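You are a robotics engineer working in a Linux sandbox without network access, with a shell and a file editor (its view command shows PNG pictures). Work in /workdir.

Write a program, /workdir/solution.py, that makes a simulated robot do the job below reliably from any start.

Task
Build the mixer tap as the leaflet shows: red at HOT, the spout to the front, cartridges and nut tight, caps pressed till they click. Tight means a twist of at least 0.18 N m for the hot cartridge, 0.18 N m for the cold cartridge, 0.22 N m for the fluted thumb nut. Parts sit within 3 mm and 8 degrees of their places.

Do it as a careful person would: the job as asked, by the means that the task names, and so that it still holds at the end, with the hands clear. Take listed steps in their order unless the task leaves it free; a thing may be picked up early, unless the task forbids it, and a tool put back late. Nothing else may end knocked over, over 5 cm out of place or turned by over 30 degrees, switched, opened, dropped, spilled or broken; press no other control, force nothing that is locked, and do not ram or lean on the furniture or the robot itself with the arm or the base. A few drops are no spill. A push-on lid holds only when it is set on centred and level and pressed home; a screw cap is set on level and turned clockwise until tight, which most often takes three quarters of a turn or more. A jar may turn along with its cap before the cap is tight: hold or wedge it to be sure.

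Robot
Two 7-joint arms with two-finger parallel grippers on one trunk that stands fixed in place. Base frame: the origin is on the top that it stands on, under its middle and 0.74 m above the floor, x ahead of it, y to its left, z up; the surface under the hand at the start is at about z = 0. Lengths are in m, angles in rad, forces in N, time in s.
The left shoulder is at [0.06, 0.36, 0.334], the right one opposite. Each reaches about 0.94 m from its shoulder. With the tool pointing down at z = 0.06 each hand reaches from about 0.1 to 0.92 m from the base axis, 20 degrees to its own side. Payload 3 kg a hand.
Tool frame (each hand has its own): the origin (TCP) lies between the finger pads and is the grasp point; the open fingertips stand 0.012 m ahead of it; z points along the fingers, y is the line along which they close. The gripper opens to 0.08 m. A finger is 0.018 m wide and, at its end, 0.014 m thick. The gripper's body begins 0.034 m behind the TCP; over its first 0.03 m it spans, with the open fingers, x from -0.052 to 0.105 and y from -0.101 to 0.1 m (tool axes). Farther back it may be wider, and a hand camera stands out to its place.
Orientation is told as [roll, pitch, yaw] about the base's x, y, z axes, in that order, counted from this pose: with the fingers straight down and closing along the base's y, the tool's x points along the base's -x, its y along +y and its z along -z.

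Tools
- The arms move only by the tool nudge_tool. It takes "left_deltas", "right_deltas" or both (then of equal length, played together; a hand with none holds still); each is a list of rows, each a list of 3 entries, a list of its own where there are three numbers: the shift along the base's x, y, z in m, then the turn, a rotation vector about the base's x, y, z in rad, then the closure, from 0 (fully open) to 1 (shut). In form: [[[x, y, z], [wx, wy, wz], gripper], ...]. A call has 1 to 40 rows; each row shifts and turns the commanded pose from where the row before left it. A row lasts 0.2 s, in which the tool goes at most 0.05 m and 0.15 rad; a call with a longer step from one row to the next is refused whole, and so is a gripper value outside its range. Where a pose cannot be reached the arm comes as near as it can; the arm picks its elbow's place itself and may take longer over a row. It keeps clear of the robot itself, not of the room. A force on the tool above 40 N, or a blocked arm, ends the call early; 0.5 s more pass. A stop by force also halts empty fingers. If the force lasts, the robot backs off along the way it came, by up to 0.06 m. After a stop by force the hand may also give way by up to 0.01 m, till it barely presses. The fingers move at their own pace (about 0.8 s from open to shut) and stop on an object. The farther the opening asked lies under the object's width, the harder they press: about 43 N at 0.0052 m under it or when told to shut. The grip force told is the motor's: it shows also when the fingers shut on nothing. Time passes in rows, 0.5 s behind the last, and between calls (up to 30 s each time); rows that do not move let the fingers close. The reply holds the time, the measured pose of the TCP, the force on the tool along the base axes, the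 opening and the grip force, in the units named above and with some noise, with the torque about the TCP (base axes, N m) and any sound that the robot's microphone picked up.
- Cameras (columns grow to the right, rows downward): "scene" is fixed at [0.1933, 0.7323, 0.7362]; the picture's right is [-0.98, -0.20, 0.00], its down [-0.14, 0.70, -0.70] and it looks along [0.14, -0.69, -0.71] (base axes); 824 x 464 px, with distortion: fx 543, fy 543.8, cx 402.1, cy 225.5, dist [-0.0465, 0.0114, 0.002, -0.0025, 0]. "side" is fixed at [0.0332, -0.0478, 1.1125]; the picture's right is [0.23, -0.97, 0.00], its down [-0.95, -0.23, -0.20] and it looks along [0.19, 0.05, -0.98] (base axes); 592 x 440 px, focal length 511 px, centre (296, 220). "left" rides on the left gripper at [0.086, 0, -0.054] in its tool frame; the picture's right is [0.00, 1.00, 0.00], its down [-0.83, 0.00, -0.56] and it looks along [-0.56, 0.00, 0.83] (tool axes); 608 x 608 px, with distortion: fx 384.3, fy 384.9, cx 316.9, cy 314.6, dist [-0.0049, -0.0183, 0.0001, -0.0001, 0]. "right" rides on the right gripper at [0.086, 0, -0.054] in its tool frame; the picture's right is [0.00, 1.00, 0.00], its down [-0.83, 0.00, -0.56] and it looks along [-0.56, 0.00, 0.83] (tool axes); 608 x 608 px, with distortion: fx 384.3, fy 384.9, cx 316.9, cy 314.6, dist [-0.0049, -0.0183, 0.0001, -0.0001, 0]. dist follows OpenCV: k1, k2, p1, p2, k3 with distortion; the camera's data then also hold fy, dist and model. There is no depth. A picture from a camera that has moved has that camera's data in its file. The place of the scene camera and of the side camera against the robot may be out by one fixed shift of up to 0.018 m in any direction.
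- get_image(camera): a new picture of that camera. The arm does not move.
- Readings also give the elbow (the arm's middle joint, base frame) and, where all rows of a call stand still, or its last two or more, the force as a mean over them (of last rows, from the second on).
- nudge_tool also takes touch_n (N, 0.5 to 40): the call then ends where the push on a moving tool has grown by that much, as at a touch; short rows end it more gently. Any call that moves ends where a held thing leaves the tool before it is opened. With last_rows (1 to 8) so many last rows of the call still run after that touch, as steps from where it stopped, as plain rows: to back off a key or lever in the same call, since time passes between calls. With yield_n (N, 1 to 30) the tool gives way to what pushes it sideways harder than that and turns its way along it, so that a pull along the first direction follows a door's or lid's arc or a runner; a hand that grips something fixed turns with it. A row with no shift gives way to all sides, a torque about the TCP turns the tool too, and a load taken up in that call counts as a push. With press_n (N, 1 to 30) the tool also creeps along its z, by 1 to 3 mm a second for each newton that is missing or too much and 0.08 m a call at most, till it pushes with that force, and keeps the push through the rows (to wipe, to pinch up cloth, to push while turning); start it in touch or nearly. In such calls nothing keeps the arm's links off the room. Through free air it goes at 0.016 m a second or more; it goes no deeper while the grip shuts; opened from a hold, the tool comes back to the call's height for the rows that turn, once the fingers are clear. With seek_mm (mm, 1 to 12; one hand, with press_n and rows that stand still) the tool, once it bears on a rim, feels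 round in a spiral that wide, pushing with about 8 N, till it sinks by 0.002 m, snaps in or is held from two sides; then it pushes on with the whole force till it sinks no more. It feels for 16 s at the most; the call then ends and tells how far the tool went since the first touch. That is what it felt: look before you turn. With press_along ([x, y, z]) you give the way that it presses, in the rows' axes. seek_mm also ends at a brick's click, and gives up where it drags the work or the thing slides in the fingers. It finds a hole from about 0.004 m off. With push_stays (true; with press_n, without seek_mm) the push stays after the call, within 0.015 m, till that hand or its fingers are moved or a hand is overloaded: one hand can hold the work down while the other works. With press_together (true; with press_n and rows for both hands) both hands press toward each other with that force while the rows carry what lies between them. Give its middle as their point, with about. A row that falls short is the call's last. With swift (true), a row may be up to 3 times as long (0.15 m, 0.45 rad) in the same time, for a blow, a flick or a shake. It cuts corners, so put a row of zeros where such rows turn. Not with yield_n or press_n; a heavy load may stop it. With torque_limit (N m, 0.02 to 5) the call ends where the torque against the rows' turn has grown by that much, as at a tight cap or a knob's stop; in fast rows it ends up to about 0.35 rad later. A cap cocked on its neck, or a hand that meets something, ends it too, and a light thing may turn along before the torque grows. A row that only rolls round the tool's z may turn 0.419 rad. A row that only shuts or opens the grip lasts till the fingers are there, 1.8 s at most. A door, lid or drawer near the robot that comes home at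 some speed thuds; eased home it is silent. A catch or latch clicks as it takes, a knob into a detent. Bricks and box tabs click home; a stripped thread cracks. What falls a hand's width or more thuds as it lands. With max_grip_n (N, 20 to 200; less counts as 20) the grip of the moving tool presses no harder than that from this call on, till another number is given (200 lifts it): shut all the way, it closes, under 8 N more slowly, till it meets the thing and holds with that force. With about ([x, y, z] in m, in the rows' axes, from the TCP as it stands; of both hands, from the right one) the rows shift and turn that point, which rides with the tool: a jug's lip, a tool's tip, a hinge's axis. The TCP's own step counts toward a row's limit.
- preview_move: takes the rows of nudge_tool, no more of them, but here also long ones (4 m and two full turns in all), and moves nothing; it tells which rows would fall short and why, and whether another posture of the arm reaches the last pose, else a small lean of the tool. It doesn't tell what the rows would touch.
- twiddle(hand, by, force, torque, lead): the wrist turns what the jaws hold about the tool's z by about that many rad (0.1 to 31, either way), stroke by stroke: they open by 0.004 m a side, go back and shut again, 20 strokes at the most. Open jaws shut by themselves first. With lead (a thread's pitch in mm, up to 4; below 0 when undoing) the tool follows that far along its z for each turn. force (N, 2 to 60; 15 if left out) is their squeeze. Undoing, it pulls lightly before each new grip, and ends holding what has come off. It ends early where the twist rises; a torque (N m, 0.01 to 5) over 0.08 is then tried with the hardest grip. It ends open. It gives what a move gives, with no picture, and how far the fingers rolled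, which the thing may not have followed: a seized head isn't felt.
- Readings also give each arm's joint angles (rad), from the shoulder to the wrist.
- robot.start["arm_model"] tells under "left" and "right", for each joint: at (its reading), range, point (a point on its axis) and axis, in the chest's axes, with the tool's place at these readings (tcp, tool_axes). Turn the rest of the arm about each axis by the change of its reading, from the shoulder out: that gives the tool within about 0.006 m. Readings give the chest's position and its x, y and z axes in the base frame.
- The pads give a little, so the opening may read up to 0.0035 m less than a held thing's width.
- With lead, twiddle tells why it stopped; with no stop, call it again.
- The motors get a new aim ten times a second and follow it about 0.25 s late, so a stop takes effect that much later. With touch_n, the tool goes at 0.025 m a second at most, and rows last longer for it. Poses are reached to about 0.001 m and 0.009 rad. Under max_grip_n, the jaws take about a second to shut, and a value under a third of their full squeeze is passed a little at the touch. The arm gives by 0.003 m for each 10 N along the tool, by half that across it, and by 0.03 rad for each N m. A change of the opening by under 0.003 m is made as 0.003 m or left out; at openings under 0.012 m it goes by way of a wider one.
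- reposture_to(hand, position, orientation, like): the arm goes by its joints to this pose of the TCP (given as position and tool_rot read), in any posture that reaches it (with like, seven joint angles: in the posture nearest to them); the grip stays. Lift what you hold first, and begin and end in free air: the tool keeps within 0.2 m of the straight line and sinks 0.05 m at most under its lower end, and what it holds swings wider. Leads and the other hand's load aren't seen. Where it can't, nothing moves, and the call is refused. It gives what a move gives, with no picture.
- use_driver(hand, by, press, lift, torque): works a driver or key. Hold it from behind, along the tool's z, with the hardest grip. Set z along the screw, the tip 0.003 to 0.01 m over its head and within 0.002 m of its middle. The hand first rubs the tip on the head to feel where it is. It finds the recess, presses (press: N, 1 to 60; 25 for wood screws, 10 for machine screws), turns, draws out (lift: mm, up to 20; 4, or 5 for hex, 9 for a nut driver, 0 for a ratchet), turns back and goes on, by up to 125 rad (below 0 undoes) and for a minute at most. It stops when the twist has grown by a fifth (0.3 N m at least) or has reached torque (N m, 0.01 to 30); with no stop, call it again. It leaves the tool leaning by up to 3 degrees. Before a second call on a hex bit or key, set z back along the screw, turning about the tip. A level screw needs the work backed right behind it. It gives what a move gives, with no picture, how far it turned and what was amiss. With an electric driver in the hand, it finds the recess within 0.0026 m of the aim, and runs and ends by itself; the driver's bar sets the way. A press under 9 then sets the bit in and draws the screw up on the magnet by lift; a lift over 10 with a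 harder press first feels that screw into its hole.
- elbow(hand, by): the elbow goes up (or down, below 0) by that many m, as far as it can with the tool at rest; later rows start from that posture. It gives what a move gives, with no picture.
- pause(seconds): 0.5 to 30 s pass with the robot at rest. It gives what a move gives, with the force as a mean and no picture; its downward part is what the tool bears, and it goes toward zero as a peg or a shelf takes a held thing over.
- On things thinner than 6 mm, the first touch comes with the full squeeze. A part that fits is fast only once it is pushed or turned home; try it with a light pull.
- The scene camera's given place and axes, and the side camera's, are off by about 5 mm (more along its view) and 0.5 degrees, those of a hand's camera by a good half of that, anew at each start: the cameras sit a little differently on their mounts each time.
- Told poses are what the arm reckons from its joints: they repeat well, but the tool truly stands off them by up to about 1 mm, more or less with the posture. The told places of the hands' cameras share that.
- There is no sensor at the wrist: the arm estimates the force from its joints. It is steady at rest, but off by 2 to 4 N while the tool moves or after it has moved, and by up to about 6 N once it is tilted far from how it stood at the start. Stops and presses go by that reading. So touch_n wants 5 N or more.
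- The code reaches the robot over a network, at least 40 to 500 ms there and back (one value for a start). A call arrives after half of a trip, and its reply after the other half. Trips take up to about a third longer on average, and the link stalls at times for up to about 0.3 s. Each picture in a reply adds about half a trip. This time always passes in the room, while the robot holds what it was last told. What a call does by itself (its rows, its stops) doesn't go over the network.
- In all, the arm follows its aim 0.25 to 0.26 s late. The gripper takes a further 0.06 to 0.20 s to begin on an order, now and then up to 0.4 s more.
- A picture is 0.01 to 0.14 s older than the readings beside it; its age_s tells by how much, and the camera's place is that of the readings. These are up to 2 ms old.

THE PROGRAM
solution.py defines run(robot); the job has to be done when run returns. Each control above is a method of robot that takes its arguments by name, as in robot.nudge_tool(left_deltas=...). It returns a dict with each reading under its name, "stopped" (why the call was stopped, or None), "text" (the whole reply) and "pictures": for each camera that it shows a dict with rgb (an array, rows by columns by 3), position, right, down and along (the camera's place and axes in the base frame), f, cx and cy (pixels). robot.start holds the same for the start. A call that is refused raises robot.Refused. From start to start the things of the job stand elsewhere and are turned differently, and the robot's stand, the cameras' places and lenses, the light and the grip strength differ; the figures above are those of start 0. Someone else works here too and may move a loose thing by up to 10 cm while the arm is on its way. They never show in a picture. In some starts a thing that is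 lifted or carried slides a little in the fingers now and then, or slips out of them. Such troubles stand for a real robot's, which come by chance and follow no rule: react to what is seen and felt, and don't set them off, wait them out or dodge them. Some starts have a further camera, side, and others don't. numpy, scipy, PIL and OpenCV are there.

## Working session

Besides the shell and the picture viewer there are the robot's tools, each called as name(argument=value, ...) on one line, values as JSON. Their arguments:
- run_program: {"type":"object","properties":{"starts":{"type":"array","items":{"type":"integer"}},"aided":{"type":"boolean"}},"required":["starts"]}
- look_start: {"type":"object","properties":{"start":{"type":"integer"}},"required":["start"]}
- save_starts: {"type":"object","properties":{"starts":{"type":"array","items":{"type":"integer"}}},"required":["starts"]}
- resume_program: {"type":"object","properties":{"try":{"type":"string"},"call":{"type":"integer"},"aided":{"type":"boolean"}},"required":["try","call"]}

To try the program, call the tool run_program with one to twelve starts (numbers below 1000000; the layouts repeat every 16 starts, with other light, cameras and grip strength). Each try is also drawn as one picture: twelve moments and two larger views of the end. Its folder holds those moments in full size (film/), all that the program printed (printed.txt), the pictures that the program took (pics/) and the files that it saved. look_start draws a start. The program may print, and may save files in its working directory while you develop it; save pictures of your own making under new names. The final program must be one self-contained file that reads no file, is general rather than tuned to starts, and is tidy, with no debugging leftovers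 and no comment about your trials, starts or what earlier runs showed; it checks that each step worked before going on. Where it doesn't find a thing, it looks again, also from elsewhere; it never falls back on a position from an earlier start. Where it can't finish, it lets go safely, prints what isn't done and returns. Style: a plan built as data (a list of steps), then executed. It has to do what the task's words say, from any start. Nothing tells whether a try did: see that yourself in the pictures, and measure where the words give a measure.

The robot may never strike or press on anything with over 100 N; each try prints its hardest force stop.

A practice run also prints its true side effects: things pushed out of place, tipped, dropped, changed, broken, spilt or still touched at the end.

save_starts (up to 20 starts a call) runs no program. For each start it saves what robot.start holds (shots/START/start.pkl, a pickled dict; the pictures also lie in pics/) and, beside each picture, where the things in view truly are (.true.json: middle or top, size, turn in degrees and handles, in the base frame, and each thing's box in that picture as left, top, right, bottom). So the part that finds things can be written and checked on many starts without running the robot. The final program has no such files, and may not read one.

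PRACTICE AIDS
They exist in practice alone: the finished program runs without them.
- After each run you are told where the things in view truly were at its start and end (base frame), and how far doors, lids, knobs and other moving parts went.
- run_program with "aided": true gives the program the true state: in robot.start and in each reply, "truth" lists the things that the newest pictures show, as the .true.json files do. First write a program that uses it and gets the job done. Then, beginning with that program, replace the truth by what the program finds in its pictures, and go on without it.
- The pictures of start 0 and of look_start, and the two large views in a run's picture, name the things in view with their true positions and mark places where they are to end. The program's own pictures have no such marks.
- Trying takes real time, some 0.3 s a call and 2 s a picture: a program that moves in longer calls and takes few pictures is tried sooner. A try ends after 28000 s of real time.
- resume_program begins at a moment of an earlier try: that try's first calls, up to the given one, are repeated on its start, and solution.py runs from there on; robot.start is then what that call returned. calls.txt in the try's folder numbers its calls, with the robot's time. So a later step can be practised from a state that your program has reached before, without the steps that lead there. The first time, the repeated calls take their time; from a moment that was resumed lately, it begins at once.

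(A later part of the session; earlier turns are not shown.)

run_program(starts=[2,5,8,9,12,13,1,14], aided=true)

```text
start 2: the program ran to its end; ended at 259 s after 111 calls; force stops 0; side effects: none; picture: runs/039_start2/film.png
truly, at the start (base frame, m): wide flange middle [0.484, 0.1, 0.005], turned 91.0 degrees; seal ring middle [0.148, 0.223, 0.027], turned -76.0 degrees; bell shroud middle [0.382, 0.192, 0.022], turned -78.0 degrees; spindle bush middle [0.433, 0.367, 0.006], turned -112.0 degrees; cross handle middle [0.321, 0.318, 0.007], turned 42.0 degrees; slip ring middle [0.174, 0.118, 0.027], turned -76.0 degrees; wide flange middle [0.039, -0.156, 0.005], turned -95.0 degrees; seal ring middle [0.359, -0.318, 0.027], turned -100.0 degrees; bell shroud middle [0.514, 0.021, 0.022], turned 45.0 degrees; spindle bush middle [0.26, -0.383, 0.006], turned -67.0 degrees; cross handle middle [0.421, -0.235, 0.007], turned -103.0 degrees; slip ring middle [0.341, -0.424, 0.027], turned -100.0 degrees; swivel spout middle [0.266, -0.036, 0.023], turned 8.0 degrees; hot cartridge middle [0.161, 0.171, 0.034], turned -76.0 degrees; index cap middle [0.309, 0.175, 0.006], turned -96.0 degrees; cold cartridge middle [0.35, -0.371, 0.034], turned -100.0 degrees
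truly, at the end (base frame, m): wide flange middle [0.369, 0.048, 0.029], turned 91.0 degrees; seal ring middle [0.148, 0.223, 0.027], turned -76.0 degrees; bell shroud middle [0.382, 0.192, 0.022], turned -78.0 degrees; spindle bush middle [0.433, 0.367, 0.006], turned -112.0 degrees; cross handle middle [0.321, 0.318, 0.007], turned 42.0 degrees; slip ring middle [0.174, 0.118, 0.027], turned -76.0 degrees; wide flange middle [0.37, -0.108, 0.029], turned -115.0 degrees; seal ring middle [0.488, -0.057, 0.003], turned -86.0 degrees; bell shroud middle [0.514, 0.021, 0.022], turned 45.0 degrees; spindle bush middle [0.26, -0.383, 0.006], turned -67.0 degrees; cross handle middle [0.421, -0.235, 0.007], turned -103.0 degrees; slip ring middle [0.341, -0.424, 0.027], turned -100.0 degrees; swivel spout middle [0.266, -0.036, 0.023], turned 8.0 degrees; hot cartridge middle [0.161, 0.171, 0.034], turned -76.0 degrees; index cap middle [0.309, 0.175, 0.006], turned -96.0 degrees; cold cartridge middle [0.35, -0.371, 0.034], turned -100.0 degrees
While trying to set the flange on the cold seat: the left arm finds no clear way.
While trying to set the flange on the cold seat: the left arm finds no clear way.
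While trying to set the seal on the hot seat: the right arm cannot reach down there.
While trying to set the seal on the hot seat: the right arm cannot reach down there.
While trying to set the seal on the hot seat: the right arm cannot reach down there.
While trying to set the seal on the hot seat: the right arm cannot reach down there.
While trying to set the seal on the hot seat: the right arm cannot reach down there.
While trying to set the seal on the hot seat: the left arm cannot reach down there.
While trying to set the seal on the hot seat: the left arm cannot reach down there.
dropped seal; While trying to set the seal on the hot seat: the seal slipped out of the left hand.
Not done from set the seal on the hot seat
real 241 cpu 50

start 5: the program ran to its end; ended at 3168 s after 1306 calls; force stops 0; side effects: none; picture: runs/039_start5/film.png
truly, at the start (base frame, m): wide flange middle [0.171, 0.204, 0.005], turned 156.0 degrees; seal ring middle [0.177, 0.513, 0.027], turned -80.0 degrees; bell shroud middle [0.61, 0.438, 0.022], turned -27.0 degrees; spindle bush middle [0.184, 0.317, 0.006], turned 105.0 degrees; cross handle middle [0.186, 0.625, 0.007], turned 39.0 degrees; slip ring middle [0.197, 0.407, 0.027], turned -80.0 degrees; wide flange middle [0.517, 0.111, 0.005], turned 136.0 degrees; seal ring middle [0.241, -0.081, 0.027], turned -93.0 degrees; bell shroud middle [0.368, -0.206, 0.022], turned 93.0 degrees; spindle bush middle [0.351, -0.11, 0.006], turned -149.0 degrees; cross handle middle [0.11, -0.024, 0.007], turned -108.0 degrees; slip ring middle [0.235, -0.189, 0.027], turned -93.0 degrees; swivel spout middle [0.261, 0.273, 0.023], turned -161.0 degrees; hot cartridge middle [0.187, 0.46, 0.034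], turned -80.0 degrees; index cap middle [0.464, 0.431, 0.006], turned 58.0 degrees; cold cartridge middle [0.238, -0.135, 0.034], turned -93.0 degrees
truly, at the end (base frame, m): wide flange middle [0.369, 0.092, 0.029], turned -164.0 degrees; seal ring middle [0.37, 0.248, 0.049], turned -97.0 degrees; bell shroud middle [0.37, 0.248, 0.056], turned -48.0 degrees; spindle bush middle [0.184, 0.317, 0.006], turned 105.0 degrees; cross handle middle [0.186, 0.625, 0.007], turned 39.0 degrees; slip ring middle [0.197, 0.407, 0.027], turned -80.0 degrees; wide flange middle [0.37, 0.248, 0.029], turned 156.0 degrees; seal ring middle [0.37, 0.092, 0.049], turned -60.0 degrees; bell shroud middle [0.369, 0.092, 0.056], turned 131.0 degrees; spindle bush middle [0.37, 0.248, 0.083], turned -129.0 degrees; cross handle middle [0.11, -0.024, 0.007], turned -108.0 degrees; slip ring middle [0.235, -0.189, 0.027], turned -93.0 degrees; swivel spout middle [0.239, 0.22, 0.023], turned 170.0 degrees; hot cartridge middle [0.37, 0.248, 0.069], turned -118.0 degrees; index cap middle [0.464, 0.431, 0.006], turned 58.0 degrees; cold cartridge middle [0.37, 0.092, 0.069], turned -57.0 degrees
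While trying to set the bell on the cold seat: the bell is not where it was.
While trying to set the bush on the cold seat: no hand can bring the bush to its place.
While trying to set the bush on the cold seat: no hand can bring the bush to its place.
While trying to set the bush on the cold seat: no hand can bring the bush to its place.
While trying to set the bush on the cold seat: no hand can bring the bush to its place.
While trying to set the bush on the cold seat: no hand can bring the bush to its place.
While trying to set the bush on the cold seat: no hand can bring the bush to its place.
While trying to set the bush on the cold seat: no hand can bring the bush to its place.
While trying to set the bush on the cold seat: no hand can bring the bush to its place.
Not done from set the bush on the cold seat
real 2520 cpu 445

start 8: the program ran to its end; ended at 1817 s after 773 calls; force stops 1, the hardest at 43 N; side effects: none; picture: runs/039_start8/film.png
truly, at the start (base frame, m): wide flange middle [0.49, 0.123, 0.005], turned -44.0 degrees; seal ring middle [0.191, 0.401, 0.027], turned -67.0 degrees; bell shroud middle [0.621, 0.4, 0.022], turned -36.0 degrees; spindle bush middle [0.375, 0.293, 0.006], turned -75.0 degrees; cross handle middle [0.217, 0.554, 0.007], turned -147.0 degrees; slip ring middle [0.234, 0.302, 0.027], turned -67.0 degrees; wide flange middle [0.482, 0.297, 0.005], turned 15.0 degrees; seal ring middle [0.167, -0.007, 0.027], turned -100.0 degrees; bell shroud middle [0.227, -0.288, 0.022], turned -129.0 degrees; spindle bush middle [0.382, -0.079, 0.006], turned 17.0 degrees; cross handle middle [0.495, -0.152, 0.007], turned -100.0 degrees; slip ring middle [0.148, -0.114, 0.027], turned -100.0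 degrees; swivel spout middle [0.244, 0.172, 0.023], turned -7.0 degrees; hot cartridge middle [0.212, 0.352, 0.034], turned -67.0 degrees; index cap middle [0.477, 0.397, 0.006], turned 52.0 degrees; cold cartridge middle [0.158, -0.06, 0.034], turned -100.0 degrees
truly, at the end (base frame, m): wide flange middle [0.369, 0.042, 0.029], turned -44.0 degrees; seal ring middle [0.37, 0.198, 0.049], turned -101.0 degrees; bell shroud middle [0.37, 0.198, 0.056], turned -76.0 degrees; spindle bush middle [0.37, 0.198, 0.083], turned -91.0 degrees; cross handle middle [0.37, 0.042, 0.084], turned 89.0 degrees; slip ring middle [0.371, 0.12, 0.043], turned -40.0 degrees; wide flange middle [0.369, 0.198, 0.029], turned -25.0 degrees; bell shroud middle [0.37, 0.042, 0.056], turned -149.0 degrees; cross handle middle [0.371, 0.198, 0.084], turned 0.0 degrees; slip ring middle [0.348, 0.079, 0.027], turned 108.0 degrees; swivel spout middle [0.32, 0.116, 0.066], turned -85.0 degrees; hot cartridge middle [0.37, 0.198, 0.069], turned -58.0 degrees; index cap middle [0.37, 0.198, 0.099], turned 30.0 degrees; index cap middle [0.37, 0.042, 0.098], turned -70.0 degrees; fluted thumb nut middle [0.29, -0.12, 0.01], turned 93.0 degrees
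While trying to set the flange on the hot seat: the flange is not where it was.
While trying to set the seal on the cold seat: the seal slipped out of the right hand.
dropped cold cartridge; While trying to set the cold cartridge on the cold seat: the cold cartridge slipped out of the right hand.
dropped handle; While trying to set the handle on the hot seat: the handle slipped out of the right hand.
dropped spout; While trying to set the spout on the middle seat: the spout slipped out of the right hand.
dropped slip ring; While trying to set the slip ring on the middle seat: the slip ring slipped out of the right hand.
While trying to set the slip ring on the middle seat: the nut slipped out of the left hand.
While trying to set the slip ring on the middle seat: no hand can get at the slip ring.
While trying to set the slip ring on the middle seat: no hand can get at the slip ring.
While trying to set the slip ring on the middle seat: no hand can get at the slip ring.
While trying to set the slip ring on the middle seat: no hand can get at the slip ring.
While trying to set the slip ring on the middle seat: no hand can get at the slip ring.
While trying to set the slip ring on the middle seat: no hand can get at the slip ring.
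Not done from set the slip ring on the middle seat
real 2104 cpu 793

start 9: the program ran to its end; ended at 3032 s after 1227 calls; force stops 0; side effects: mx button1 on the floor; picture: runs/039_start9/film.png
truly, at the start (base frame, m): wide flange middle [0.38, 0.299, 0.005], turned 111.0 degrees; seal ring middle [0.252, 0.405, 0.027], turned -70.0 degrees; bell shroud middle [0.493, 0.202, 0.022], turned 119.0 degrees; spindle bush middle [0.478, 0.461, 0.006], turned -91.0 degrees; cross handle middle [0.053, 0.215, 0.007], turned -93.0 degrees; slip ring middle [0.289, 0.304, 0.027], turned -70.0 degrees; wide flange middle [0.158, 0.122, 0.005], turned -34.0 degrees; seal ring middle [0.277, -0.206, 0.027], turned -123.0 degrees; bell shroud middle [0.515, -0.243, 0.022], turned 115.0 degrees; spindle bush middle [0.469, -0.18, 0.006], turned 151.0 degrees; cross handle middle [0.489, -0.032, 0.007], turned -111.0 degrees; slip ring middle [0.218, -0.297, 0.027], turned -123.0 degrees; swivel spout middle [0.257, 0.152, 0.023], turned -7.0 degrees; hot cartridge middle [0.271, 0.355, 0.034], turned -70.0 degrees; index cap middle [0.445, 0.304, 0.006], turned -52.0 degrees; cold cartridge middle [0.248, -0.251, 0.034], turned -123.0 degrees
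truly, at the end (base frame, m): wide flange middle [0.369, 0.148, 0.029], turned 111.0 degrees; seal ring middle [0.37, 0.148, 0.049], turned -141.0 degrees; bell shroud middle [0.37, 0.147, 0.056], turned 94.0 degrees; spindle bush middle [0.37, 0.148, 0.083], turned -116.0 degrees; cross handle middle [0.37, -0.007, 0.084], turned -90.0 degrees; slip ring middle [0.289, 0.304, 0.027], turned -70.0 degrees; wide flange middle [0.37, -0.009, 0.029], turned -26.0 degrees; seal ring middle [0.37, -0.008, 0.049], turned -104.0 degrees; bell shroud middle [0.37, -0.009, 0.056], turned 135.0 degrees; spindle bush middle [0.37, -0.008, 0.083], turned 126.0 degrees; cross handle middle [0.37, 0.149, 0.084], turned -90.0 degrees; slip ring middle [0.218, -0.297, 0.027], turned -123.0 degrees; swivel spout middle [0.257, 0.152, 0.023], turned -7.0 degrees; hot cartridge middle [0.37, 0.148, 0.069], turned 5.0 degrees; index cap middle [0.37, 0.148, 0.099], turned -71.0 degrees; cold cartridge middle [0.37, -0.008, 0.069], turned -97.0 degrees
dropped flange; While trying to set the flange on the cold seat: the flange slipped out of the right hand.
dropped seal; While trying to set the seal on the cold seat: the seal slipped out of the left hand.
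dropped bush; While trying to set the bush on the cold seat: the bush slipped out of the left hand.
dropped handle; While trying to set the handle on the cold seat: the handle slipped out of the left hand.
While trying to set the handle on the cold seat: the left arm cannot reach down there.
dropped blue cap; While trying to set the blue cap on the cold seat: the blue cap slipped out of the right hand.
While trying to set the blue cap on the cold seat: the jaws did not close on the blue cap as they should.
While trying to set the blue cap on the cold seat: the jaws did not close on the blue cap as they should.
While trying to set the blue cap on the cold seat: the jaws did not close on the blue cap as they should.
While trying to set the blue cap on the cold seat: the jaws did not close on the blue cap as they should.
While trying to set the blue cap on the cold seat: the jaws did not close on the blue cap as they should.
While trying to set the blue cap on the cold seat: the jaws did not close on the blue cap as they should.
While trying to set the blue cap on the cold seat: the jaws did not close on the blue cap as they should.
Not done from set the blue cap on the cold seat
real 2436 cpu 432

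start 12: the program ran to its end; ended at 893 s after 378 calls; force stops 0; side effects: none; picture: runs/039_start12/film.png
truly, at the start (base frame, m): wide flange middle [0.182, 0.711, 0.005], turned 38.0 degrees; seal ring middle [0.196, 0.594, 0.027], turned -104.0 degrees; bell shroud middle [0.479, 0.618, 0.022], turned 31.0 degrees; spindle bush middle [0.479, 0.426, 0.006], turned -64.0 degrees; cross handle middle [0.377, 0.495, 0.007], turned -106.0 degrees; slip ring middle [0.17, 0.489, 0.027], turned -104.0 degrees; wide flange middle [0.4, 0.025, 0.005], turned -94.0 degrees; seal ring middle [0.174, 0.12, 0.027], turned -75.0 degrees; bell shroud middle [0.303, 0.012, 0.022], turned 165.0 degrees; spindle bush middle [0.417, 0.105, 0.006], turned -148.0 degrees; cross handle middle [0.224, -0.087, 0.007], turned 179.0 degrees; slip ring middle [0.202, 0.016, 0.027], turned -75.0 degrees; swivel spout middle [0.239, 0.348, 0.023], turned 179.0 degrees; hot cartridge middle [0.183, 0.541, 0.034], turned -104.0 degrees; index cap middle [0.308, 0.553, 0.006], turned -78.0 degrees; cold cartridge middle [0.188, 0.068, 0.034], turned -75.0 degrees
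truly, at the end (base frame, m): wide flange middle [0.37, 0.192, 0.029], turned -42.0 degrees; seal ring middle [0.37, 0.192, 0.049], turned 138.0 degrees; bell shroud middle [0.365, 0.668, 0.021], turned -136.0 degrees; spindle bush middle [0.479, 0.426, 0.006], turned -64.0 degrees; cross handle middle [0.377, 0.494, 0.007], turned -119.0 degrees; slip ring middle [0.17, 0.489, 0.027], turned -104.0 degrees; wide flange middle [0.369, 0.348, 0.029], turned -93.0 degrees; seal ring middle [0.37, 0.348, 0.049], turned 100.0 degrees; bell shroud middle [0.37, 0.349, 0.056], turned -176.0 degrees; spindle bush middle [0.417, 0.105, 0.006], turned -148.0 degrees; cross handle middle [0.224, -0.087, 0.007], turned 179.0 degrees; slip ring middle [0.202, 0.016, 0.027], turned -75.0 degrees; swivel spout middle [0.239, 0.348, 0.023], turned 179.0 degrees; hot cartridge middle [0.37, 0.348, 0.069], turned 179.0 degrees; index cap middle [0.309, 0.554, 0.006], turned -80.0 degrees; cold cartridge middle [0.37, 0.192, 0.069], turned -36.0 degrees
dropped seal; While trying to set the seal on the cold seat: the seal slipped out of the left hand.
dropped bell; While trying to set the bell on the hot seat: the bell slipped out of the left hand.
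While trying to set the bell on the hot seat: the jaws did not close on the bell as they should.
While trying to set the bell on the cold seat: no hand can get at the bell.
While trying to set the bell on the cold seat: no hand can get at the bell.
While trying to set the bell on the cold seat: no hand can get at the bell.
While trying to set the bell on the cold seat: no hand can get at the bell.
While trying to set the bell on the cold seat: no hand can get at the bell.
While trying to set the bell on the cold seat: no hand can get at the bell.
While trying to set the bell on the cold seat: no hand can get at the bell.
While trying to set the bell on the cold seat: no hand can get at the bell.
Not done from set the bell on the cold seat
real 729 cpu 91

start 13: the program ran to its end; ended at 1754 s after 717 calls; force stops 0; side effects: none; picture: runs/039_start13/film.png
truly, at the start (base frame, m): wide flange middle [0.52, -0.066, 0.005], turned -106.0 degrees; seal ring middle [0.091, 0.139, 0.027], turned -61.0 degrees; bell shroud middle [0.114, -0.074, 0.022], turned 33.0 degrees; spindle bush middle [0.417, 0.056, 0.006], turned -101.0 degrees; cross handle middle [0.358, 0.128, 0.007], turned -23.0 degrees; slip ring middle [0.143, 0.044, 0.027], turned -61.0 degrees; wide flange middle [0.378, -0.597, 0.005], turned -1.0 degrees; seal ring middle [0.247, -0.35, 0.027], turned -121.0 degrees; bell shroud middle [0.112, -0.159, 0.022], turned 53.0 degrees; spindle bush middle [0.461, -0.126, 0.006], turned 143.0 degrees; cross handle middle [0.526, -0.167, 0.007], turned 168.0 degrees; slip ring middle [0.193, -0.443, 0.027], turned -121.0 degrees; swivel spout middle [0.235, -0.042, 0.023], turned 5.0 degrees; hot cartridge middle [0.117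, 0.092, 0.034], turned -61.0 degrees; index cap middle [0.365, 0.059, 0.006], turned -93.0 degrees; cold cartridge middle [0.22, -0.396, 0.034], turned -121.0 degrees
truly, at the end (base frame, m): wide flange middle [0.37, -0.052, 0.029], turned -104.0 degrees; bell shroud middle [0.37, -0.052, 0.056], turned 16.0 degrees; cross handle middle [0.371, -0.052, 0.084], turned -89.0 degrees; slip ring middle [0.369, -0.13, 0.043], turned -59.0 degrees; wide flange middle [0.369, -0.208, 0.029], turned 75.0 degrees; seal ring middle [0.37, -0.052, 0.049], turned -105.0 degrees; bell shroud middle [0.37, -0.208, 0.056], turned 15.0 degrees; cross handle middle [0.37, -0.209, 0.084], turned -180.0 degrees; slip ring middle [0.371, -0.13, 0.079], turned -106.0 degrees; swivel spout middle [0.32, -0.131, 0.068], turned -89.0 degrees; hot cartridge middle [0.37, -0.052, 0.069], turned -15.0 degrees; index cap middle [0.37, -0.052, 0.098], turned -133.0 degrees; cold cartridge middle [0.37, -0.208, 0.069], turned 155.0 degrees; index cap middle [0.37, -0.208, 0.098], turned -16.0 degrees; fluted thumb nut middle [0.37, -0.13, 0.092], turned 69.0 degrees
dropped flange; While trying to set the flange on the cold seat: the flange slipped out of the right hand.
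dropped cold cartridge; While trying to set the cold cartridge on the cold seat: the cold cartridge slipped out of the right hand.
While trying to set the bell on the hot seat: the bell is not where it was.
While trying to set the spout on the middle seat: the spout slipped out of the left hand.
The tap is built.
real 1530 cpu 102

start 1: the program ran to its end; ended at 1710 s after 635 calls; force stops 3, the hardest at 43 N; side effects: none; picture: runs/039_start1/film.png
truly, at the start (base frame, m): wide flange middle [0.416, 0.026, 0.005], turned -61.0 degrees; seal ring middle [0.185, 0.449, 0.027], turned -78.0 degrees; bell shroud middle [0.293, 0.319, 0.022], turned 133.0 degrees; spindle bush middle [0.386, 0.534, 0.006], turned -176.0 degrees; cross handle middle [0.475, 0.321, 0.007], turned -102.0 degrees; slip ring middle [0.206, 0.343, 0.027], turned -78.0 degrees; wide flange middle [0.207, 0.019, 0.005], turned 70.0 degrees; seal ring middle [0.124, -0.1, 0.027], turned -109.0 degrees; bell shroud middle [0.442, -0.232, 0.022], turned -176.0 degrees; spindle bush middle [0.495, -0.135, 0.006], turned 115.0 degrees; cross handle middle [0.294, -0.14, 0.007], turned -155.0 degrees; slip ring middle [0.089, -0.203, 0.027], turned -109.0 degrees; swivel spout middle [0.148, 0.17, 0.023], turned -173.0 degrees; hot cartridge middle [0.196, 0.396, 0.034], turned -78.0 degrees; index cap middle [0.283, 0.41, 0.006], turned -97.0 degrees; cold cartridge middle [0.106, -0.152, 0.034], turned -109.0 degrees
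truly, at the end (base frame, m): wide flange middle [0.32, 0.148, 0.029], turned -32.0 degrees; seal ring middle [0.32, -0.008, 0.049], turned 159.0 degrees; bell shroud middle [0.32, 0.148, 0.056], turned -167.0 degrees; spindle bush middle [0.32, -0.008, 0.083], turned 123.0 degrees; cross handle middle [0.319, 0.148, 0.084], turned -89.0 degrees; slip ring middle [0.32, 0.069, 0.043], turned -80.0 degrees; wide flange middle [0.319, -0.008, 0.029], turned 90.0 degrees; seal ring middle [0.32, 0.148, 0.049], turned -120.0 degrees; bell shroud middle [0.32, -0.008, 0.056], turned -117.0 degrees; spindle bush middle [0.32, 0.148, 0.083], turned 154.0 degrees; cross handle middle [0.32, -0.009, 0.084], turned -180.0 degrees; slip ring middle [0.32, 0.07, 0.079], turned 172.0 degrees; swivel spout middle [0.27, 0.069, 0.068], turned -89.0 degrees; hot cartridge middle [0.32, 0.148, 0.069], turned -117.0 degrees; index cap middle [0.32, 0.148, 0.098], turned -151.0 degrees; cold cartridge middle [0.32, -0.008, 0.069], turned -117.0 degrees
dropped flange; While trying to set the flange on the hot seat: the flange slipped out of the right hand.
dropped bush; While trying to set the bush on the hot seat: the bush slipped out of the right hand.
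The tap is built.
real 1604 cpu 79

start 14: the program ran to its end; ended at 1773 s after 735 calls; force stops 1, the hardest at 40 N; side effects: none; picture: runs/039_start14/film.png
truly, at the start (base frame, m): wide flange middle [0.111, 0.19, 0.005], turned -9.0 degrees; seal ring middle [0.254, 0.228, 0.027], turned -87.0 degrees; bell shroud middle [0.128, -0.138, 0.022], turned 107.0 degrees; spindle bush middle [0.353, 0.273, 0.006], turned -100.0 degrees; cross handle middle [0.504, -0.074, 0.007], turned 67.0 degrees; slip ring middle [0.26, 0.12, 0.027], turned -87.0 degrees; wide flange middle [0.443, -0.544, 0.005], turned -131.0 degrees; seal ring middle [0.255, -0.295, 0.027], turned -75.0 degrees; bell shroud middle [0.484, -0.218, 0.022], turned -11.0 degrees; spindle bush middle [0.142, -0.204, 0.006], turned -54.0 degrees; cross handle middle [0.383, -0.376, 0.007], turned -72.0 degrees; slip ring middle [0.282, -0.399, 0.027], turned -75.0 degrees; swivel spout middle [0.244, -0.104, 0.023], turned -5.0 degrees; hot cartridge middle [0.257, 0.174, 0.034], turned -87.0 degrees; index cap middle [0.485, 0.133, 0.006], turned 83.0 degrees; cold cartridge middle [0.269, -0.347, 0.034], turned -75.0 degrees
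truly, at the end (base frame, m): wide flange middle [0.369, -0.052, 0.029], turned 71.0 degrees; seal ring middle [0.37, -0.208, 0.049], turned -141.0 degrees; bell shroud middle [0.369, -0.208, 0.056], turned 86.0 degrees; spindle bush middle [0.369, -0.208, 0.083], turned -153.0 degrees; cross handle middle [0.37, -0.207, 0.084], turned -90.0 degrees; slip ring middle [0.37, -0.13, 0.043], turned -143.0 degrees; wide flange middle [0.369, -0.208, 0.029], turned -72.0 degrees; seal ring middle [0.37, -0.052, 0.049], turned -99.0 degrees; bell shroud middle [0.369, -0.052, 0.056], turned -11.0 degrees; spindle bush middle [0.37, -0.052, 0.083], turned -117.0 degrees; cross handle middle [0.37, -0.051, 0.084], turned 1.0 degrees; slip ring middle [0.371, -0.13, 0.079], turned -113.0 degrees; swivel spout middle [0.32, -0.131, 0.068], turned -90.0 degrees; hot cartridge middle [0.37, -0.052, 0.069], turned -117.0 degrees; index cap middle [0.37, -0.052, 0.098], turned 106.0 degrees; cold cartridge middle [0.37, -0.208, 0.069], turned -56.0 degrees
While trying to set the bell on the cold seat: the bell is not where it was.
dropped handle; While trying to set the handle on the hot seat: the handle slipped out of the left hand.
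dropped spout; While trying to set the spout on the middle seat: the spout slipped out of the right hand.
dropped slip ring; While trying to set the slip ring on the middle seat: the slip ring slipped out of the right hand.
The tap is built.
real 1602 cpu 175
```

```bash
cd /workdir && ls && wc -l src/* && ls runs 2>/dev/null | tail -20; df -h . | tail -1
```

```text
__pycache__
dev
pics
runs
shots
solution.py
src
start0
tmp
    64 src/00_head.py
   164 src/10_geom.py
   230 src/20_view.py
   250 src/30_parts.py
    69 src/35_edges.py
   139 src/37_fallen.py
   159 src/40_room.py
   115 src/45_sift.py
   311 src/50_arm.py
   215 src/60_grasp.py
   405 src/70_job.py
   188 src/75_steps.py
    50 src/80_plan.py
  2359 total
036_start9
037_start0
037_start1
037_start13
037_start3
037_start6
037_start9
038_start0
038_start13
038_start3
038_start7
038_start9
039_start1
039_start12
039_start13
039_start14
039_start2
039_start5
039_start8
039_start9
/dev/vda        252G  4.3G   77G   6% /
```

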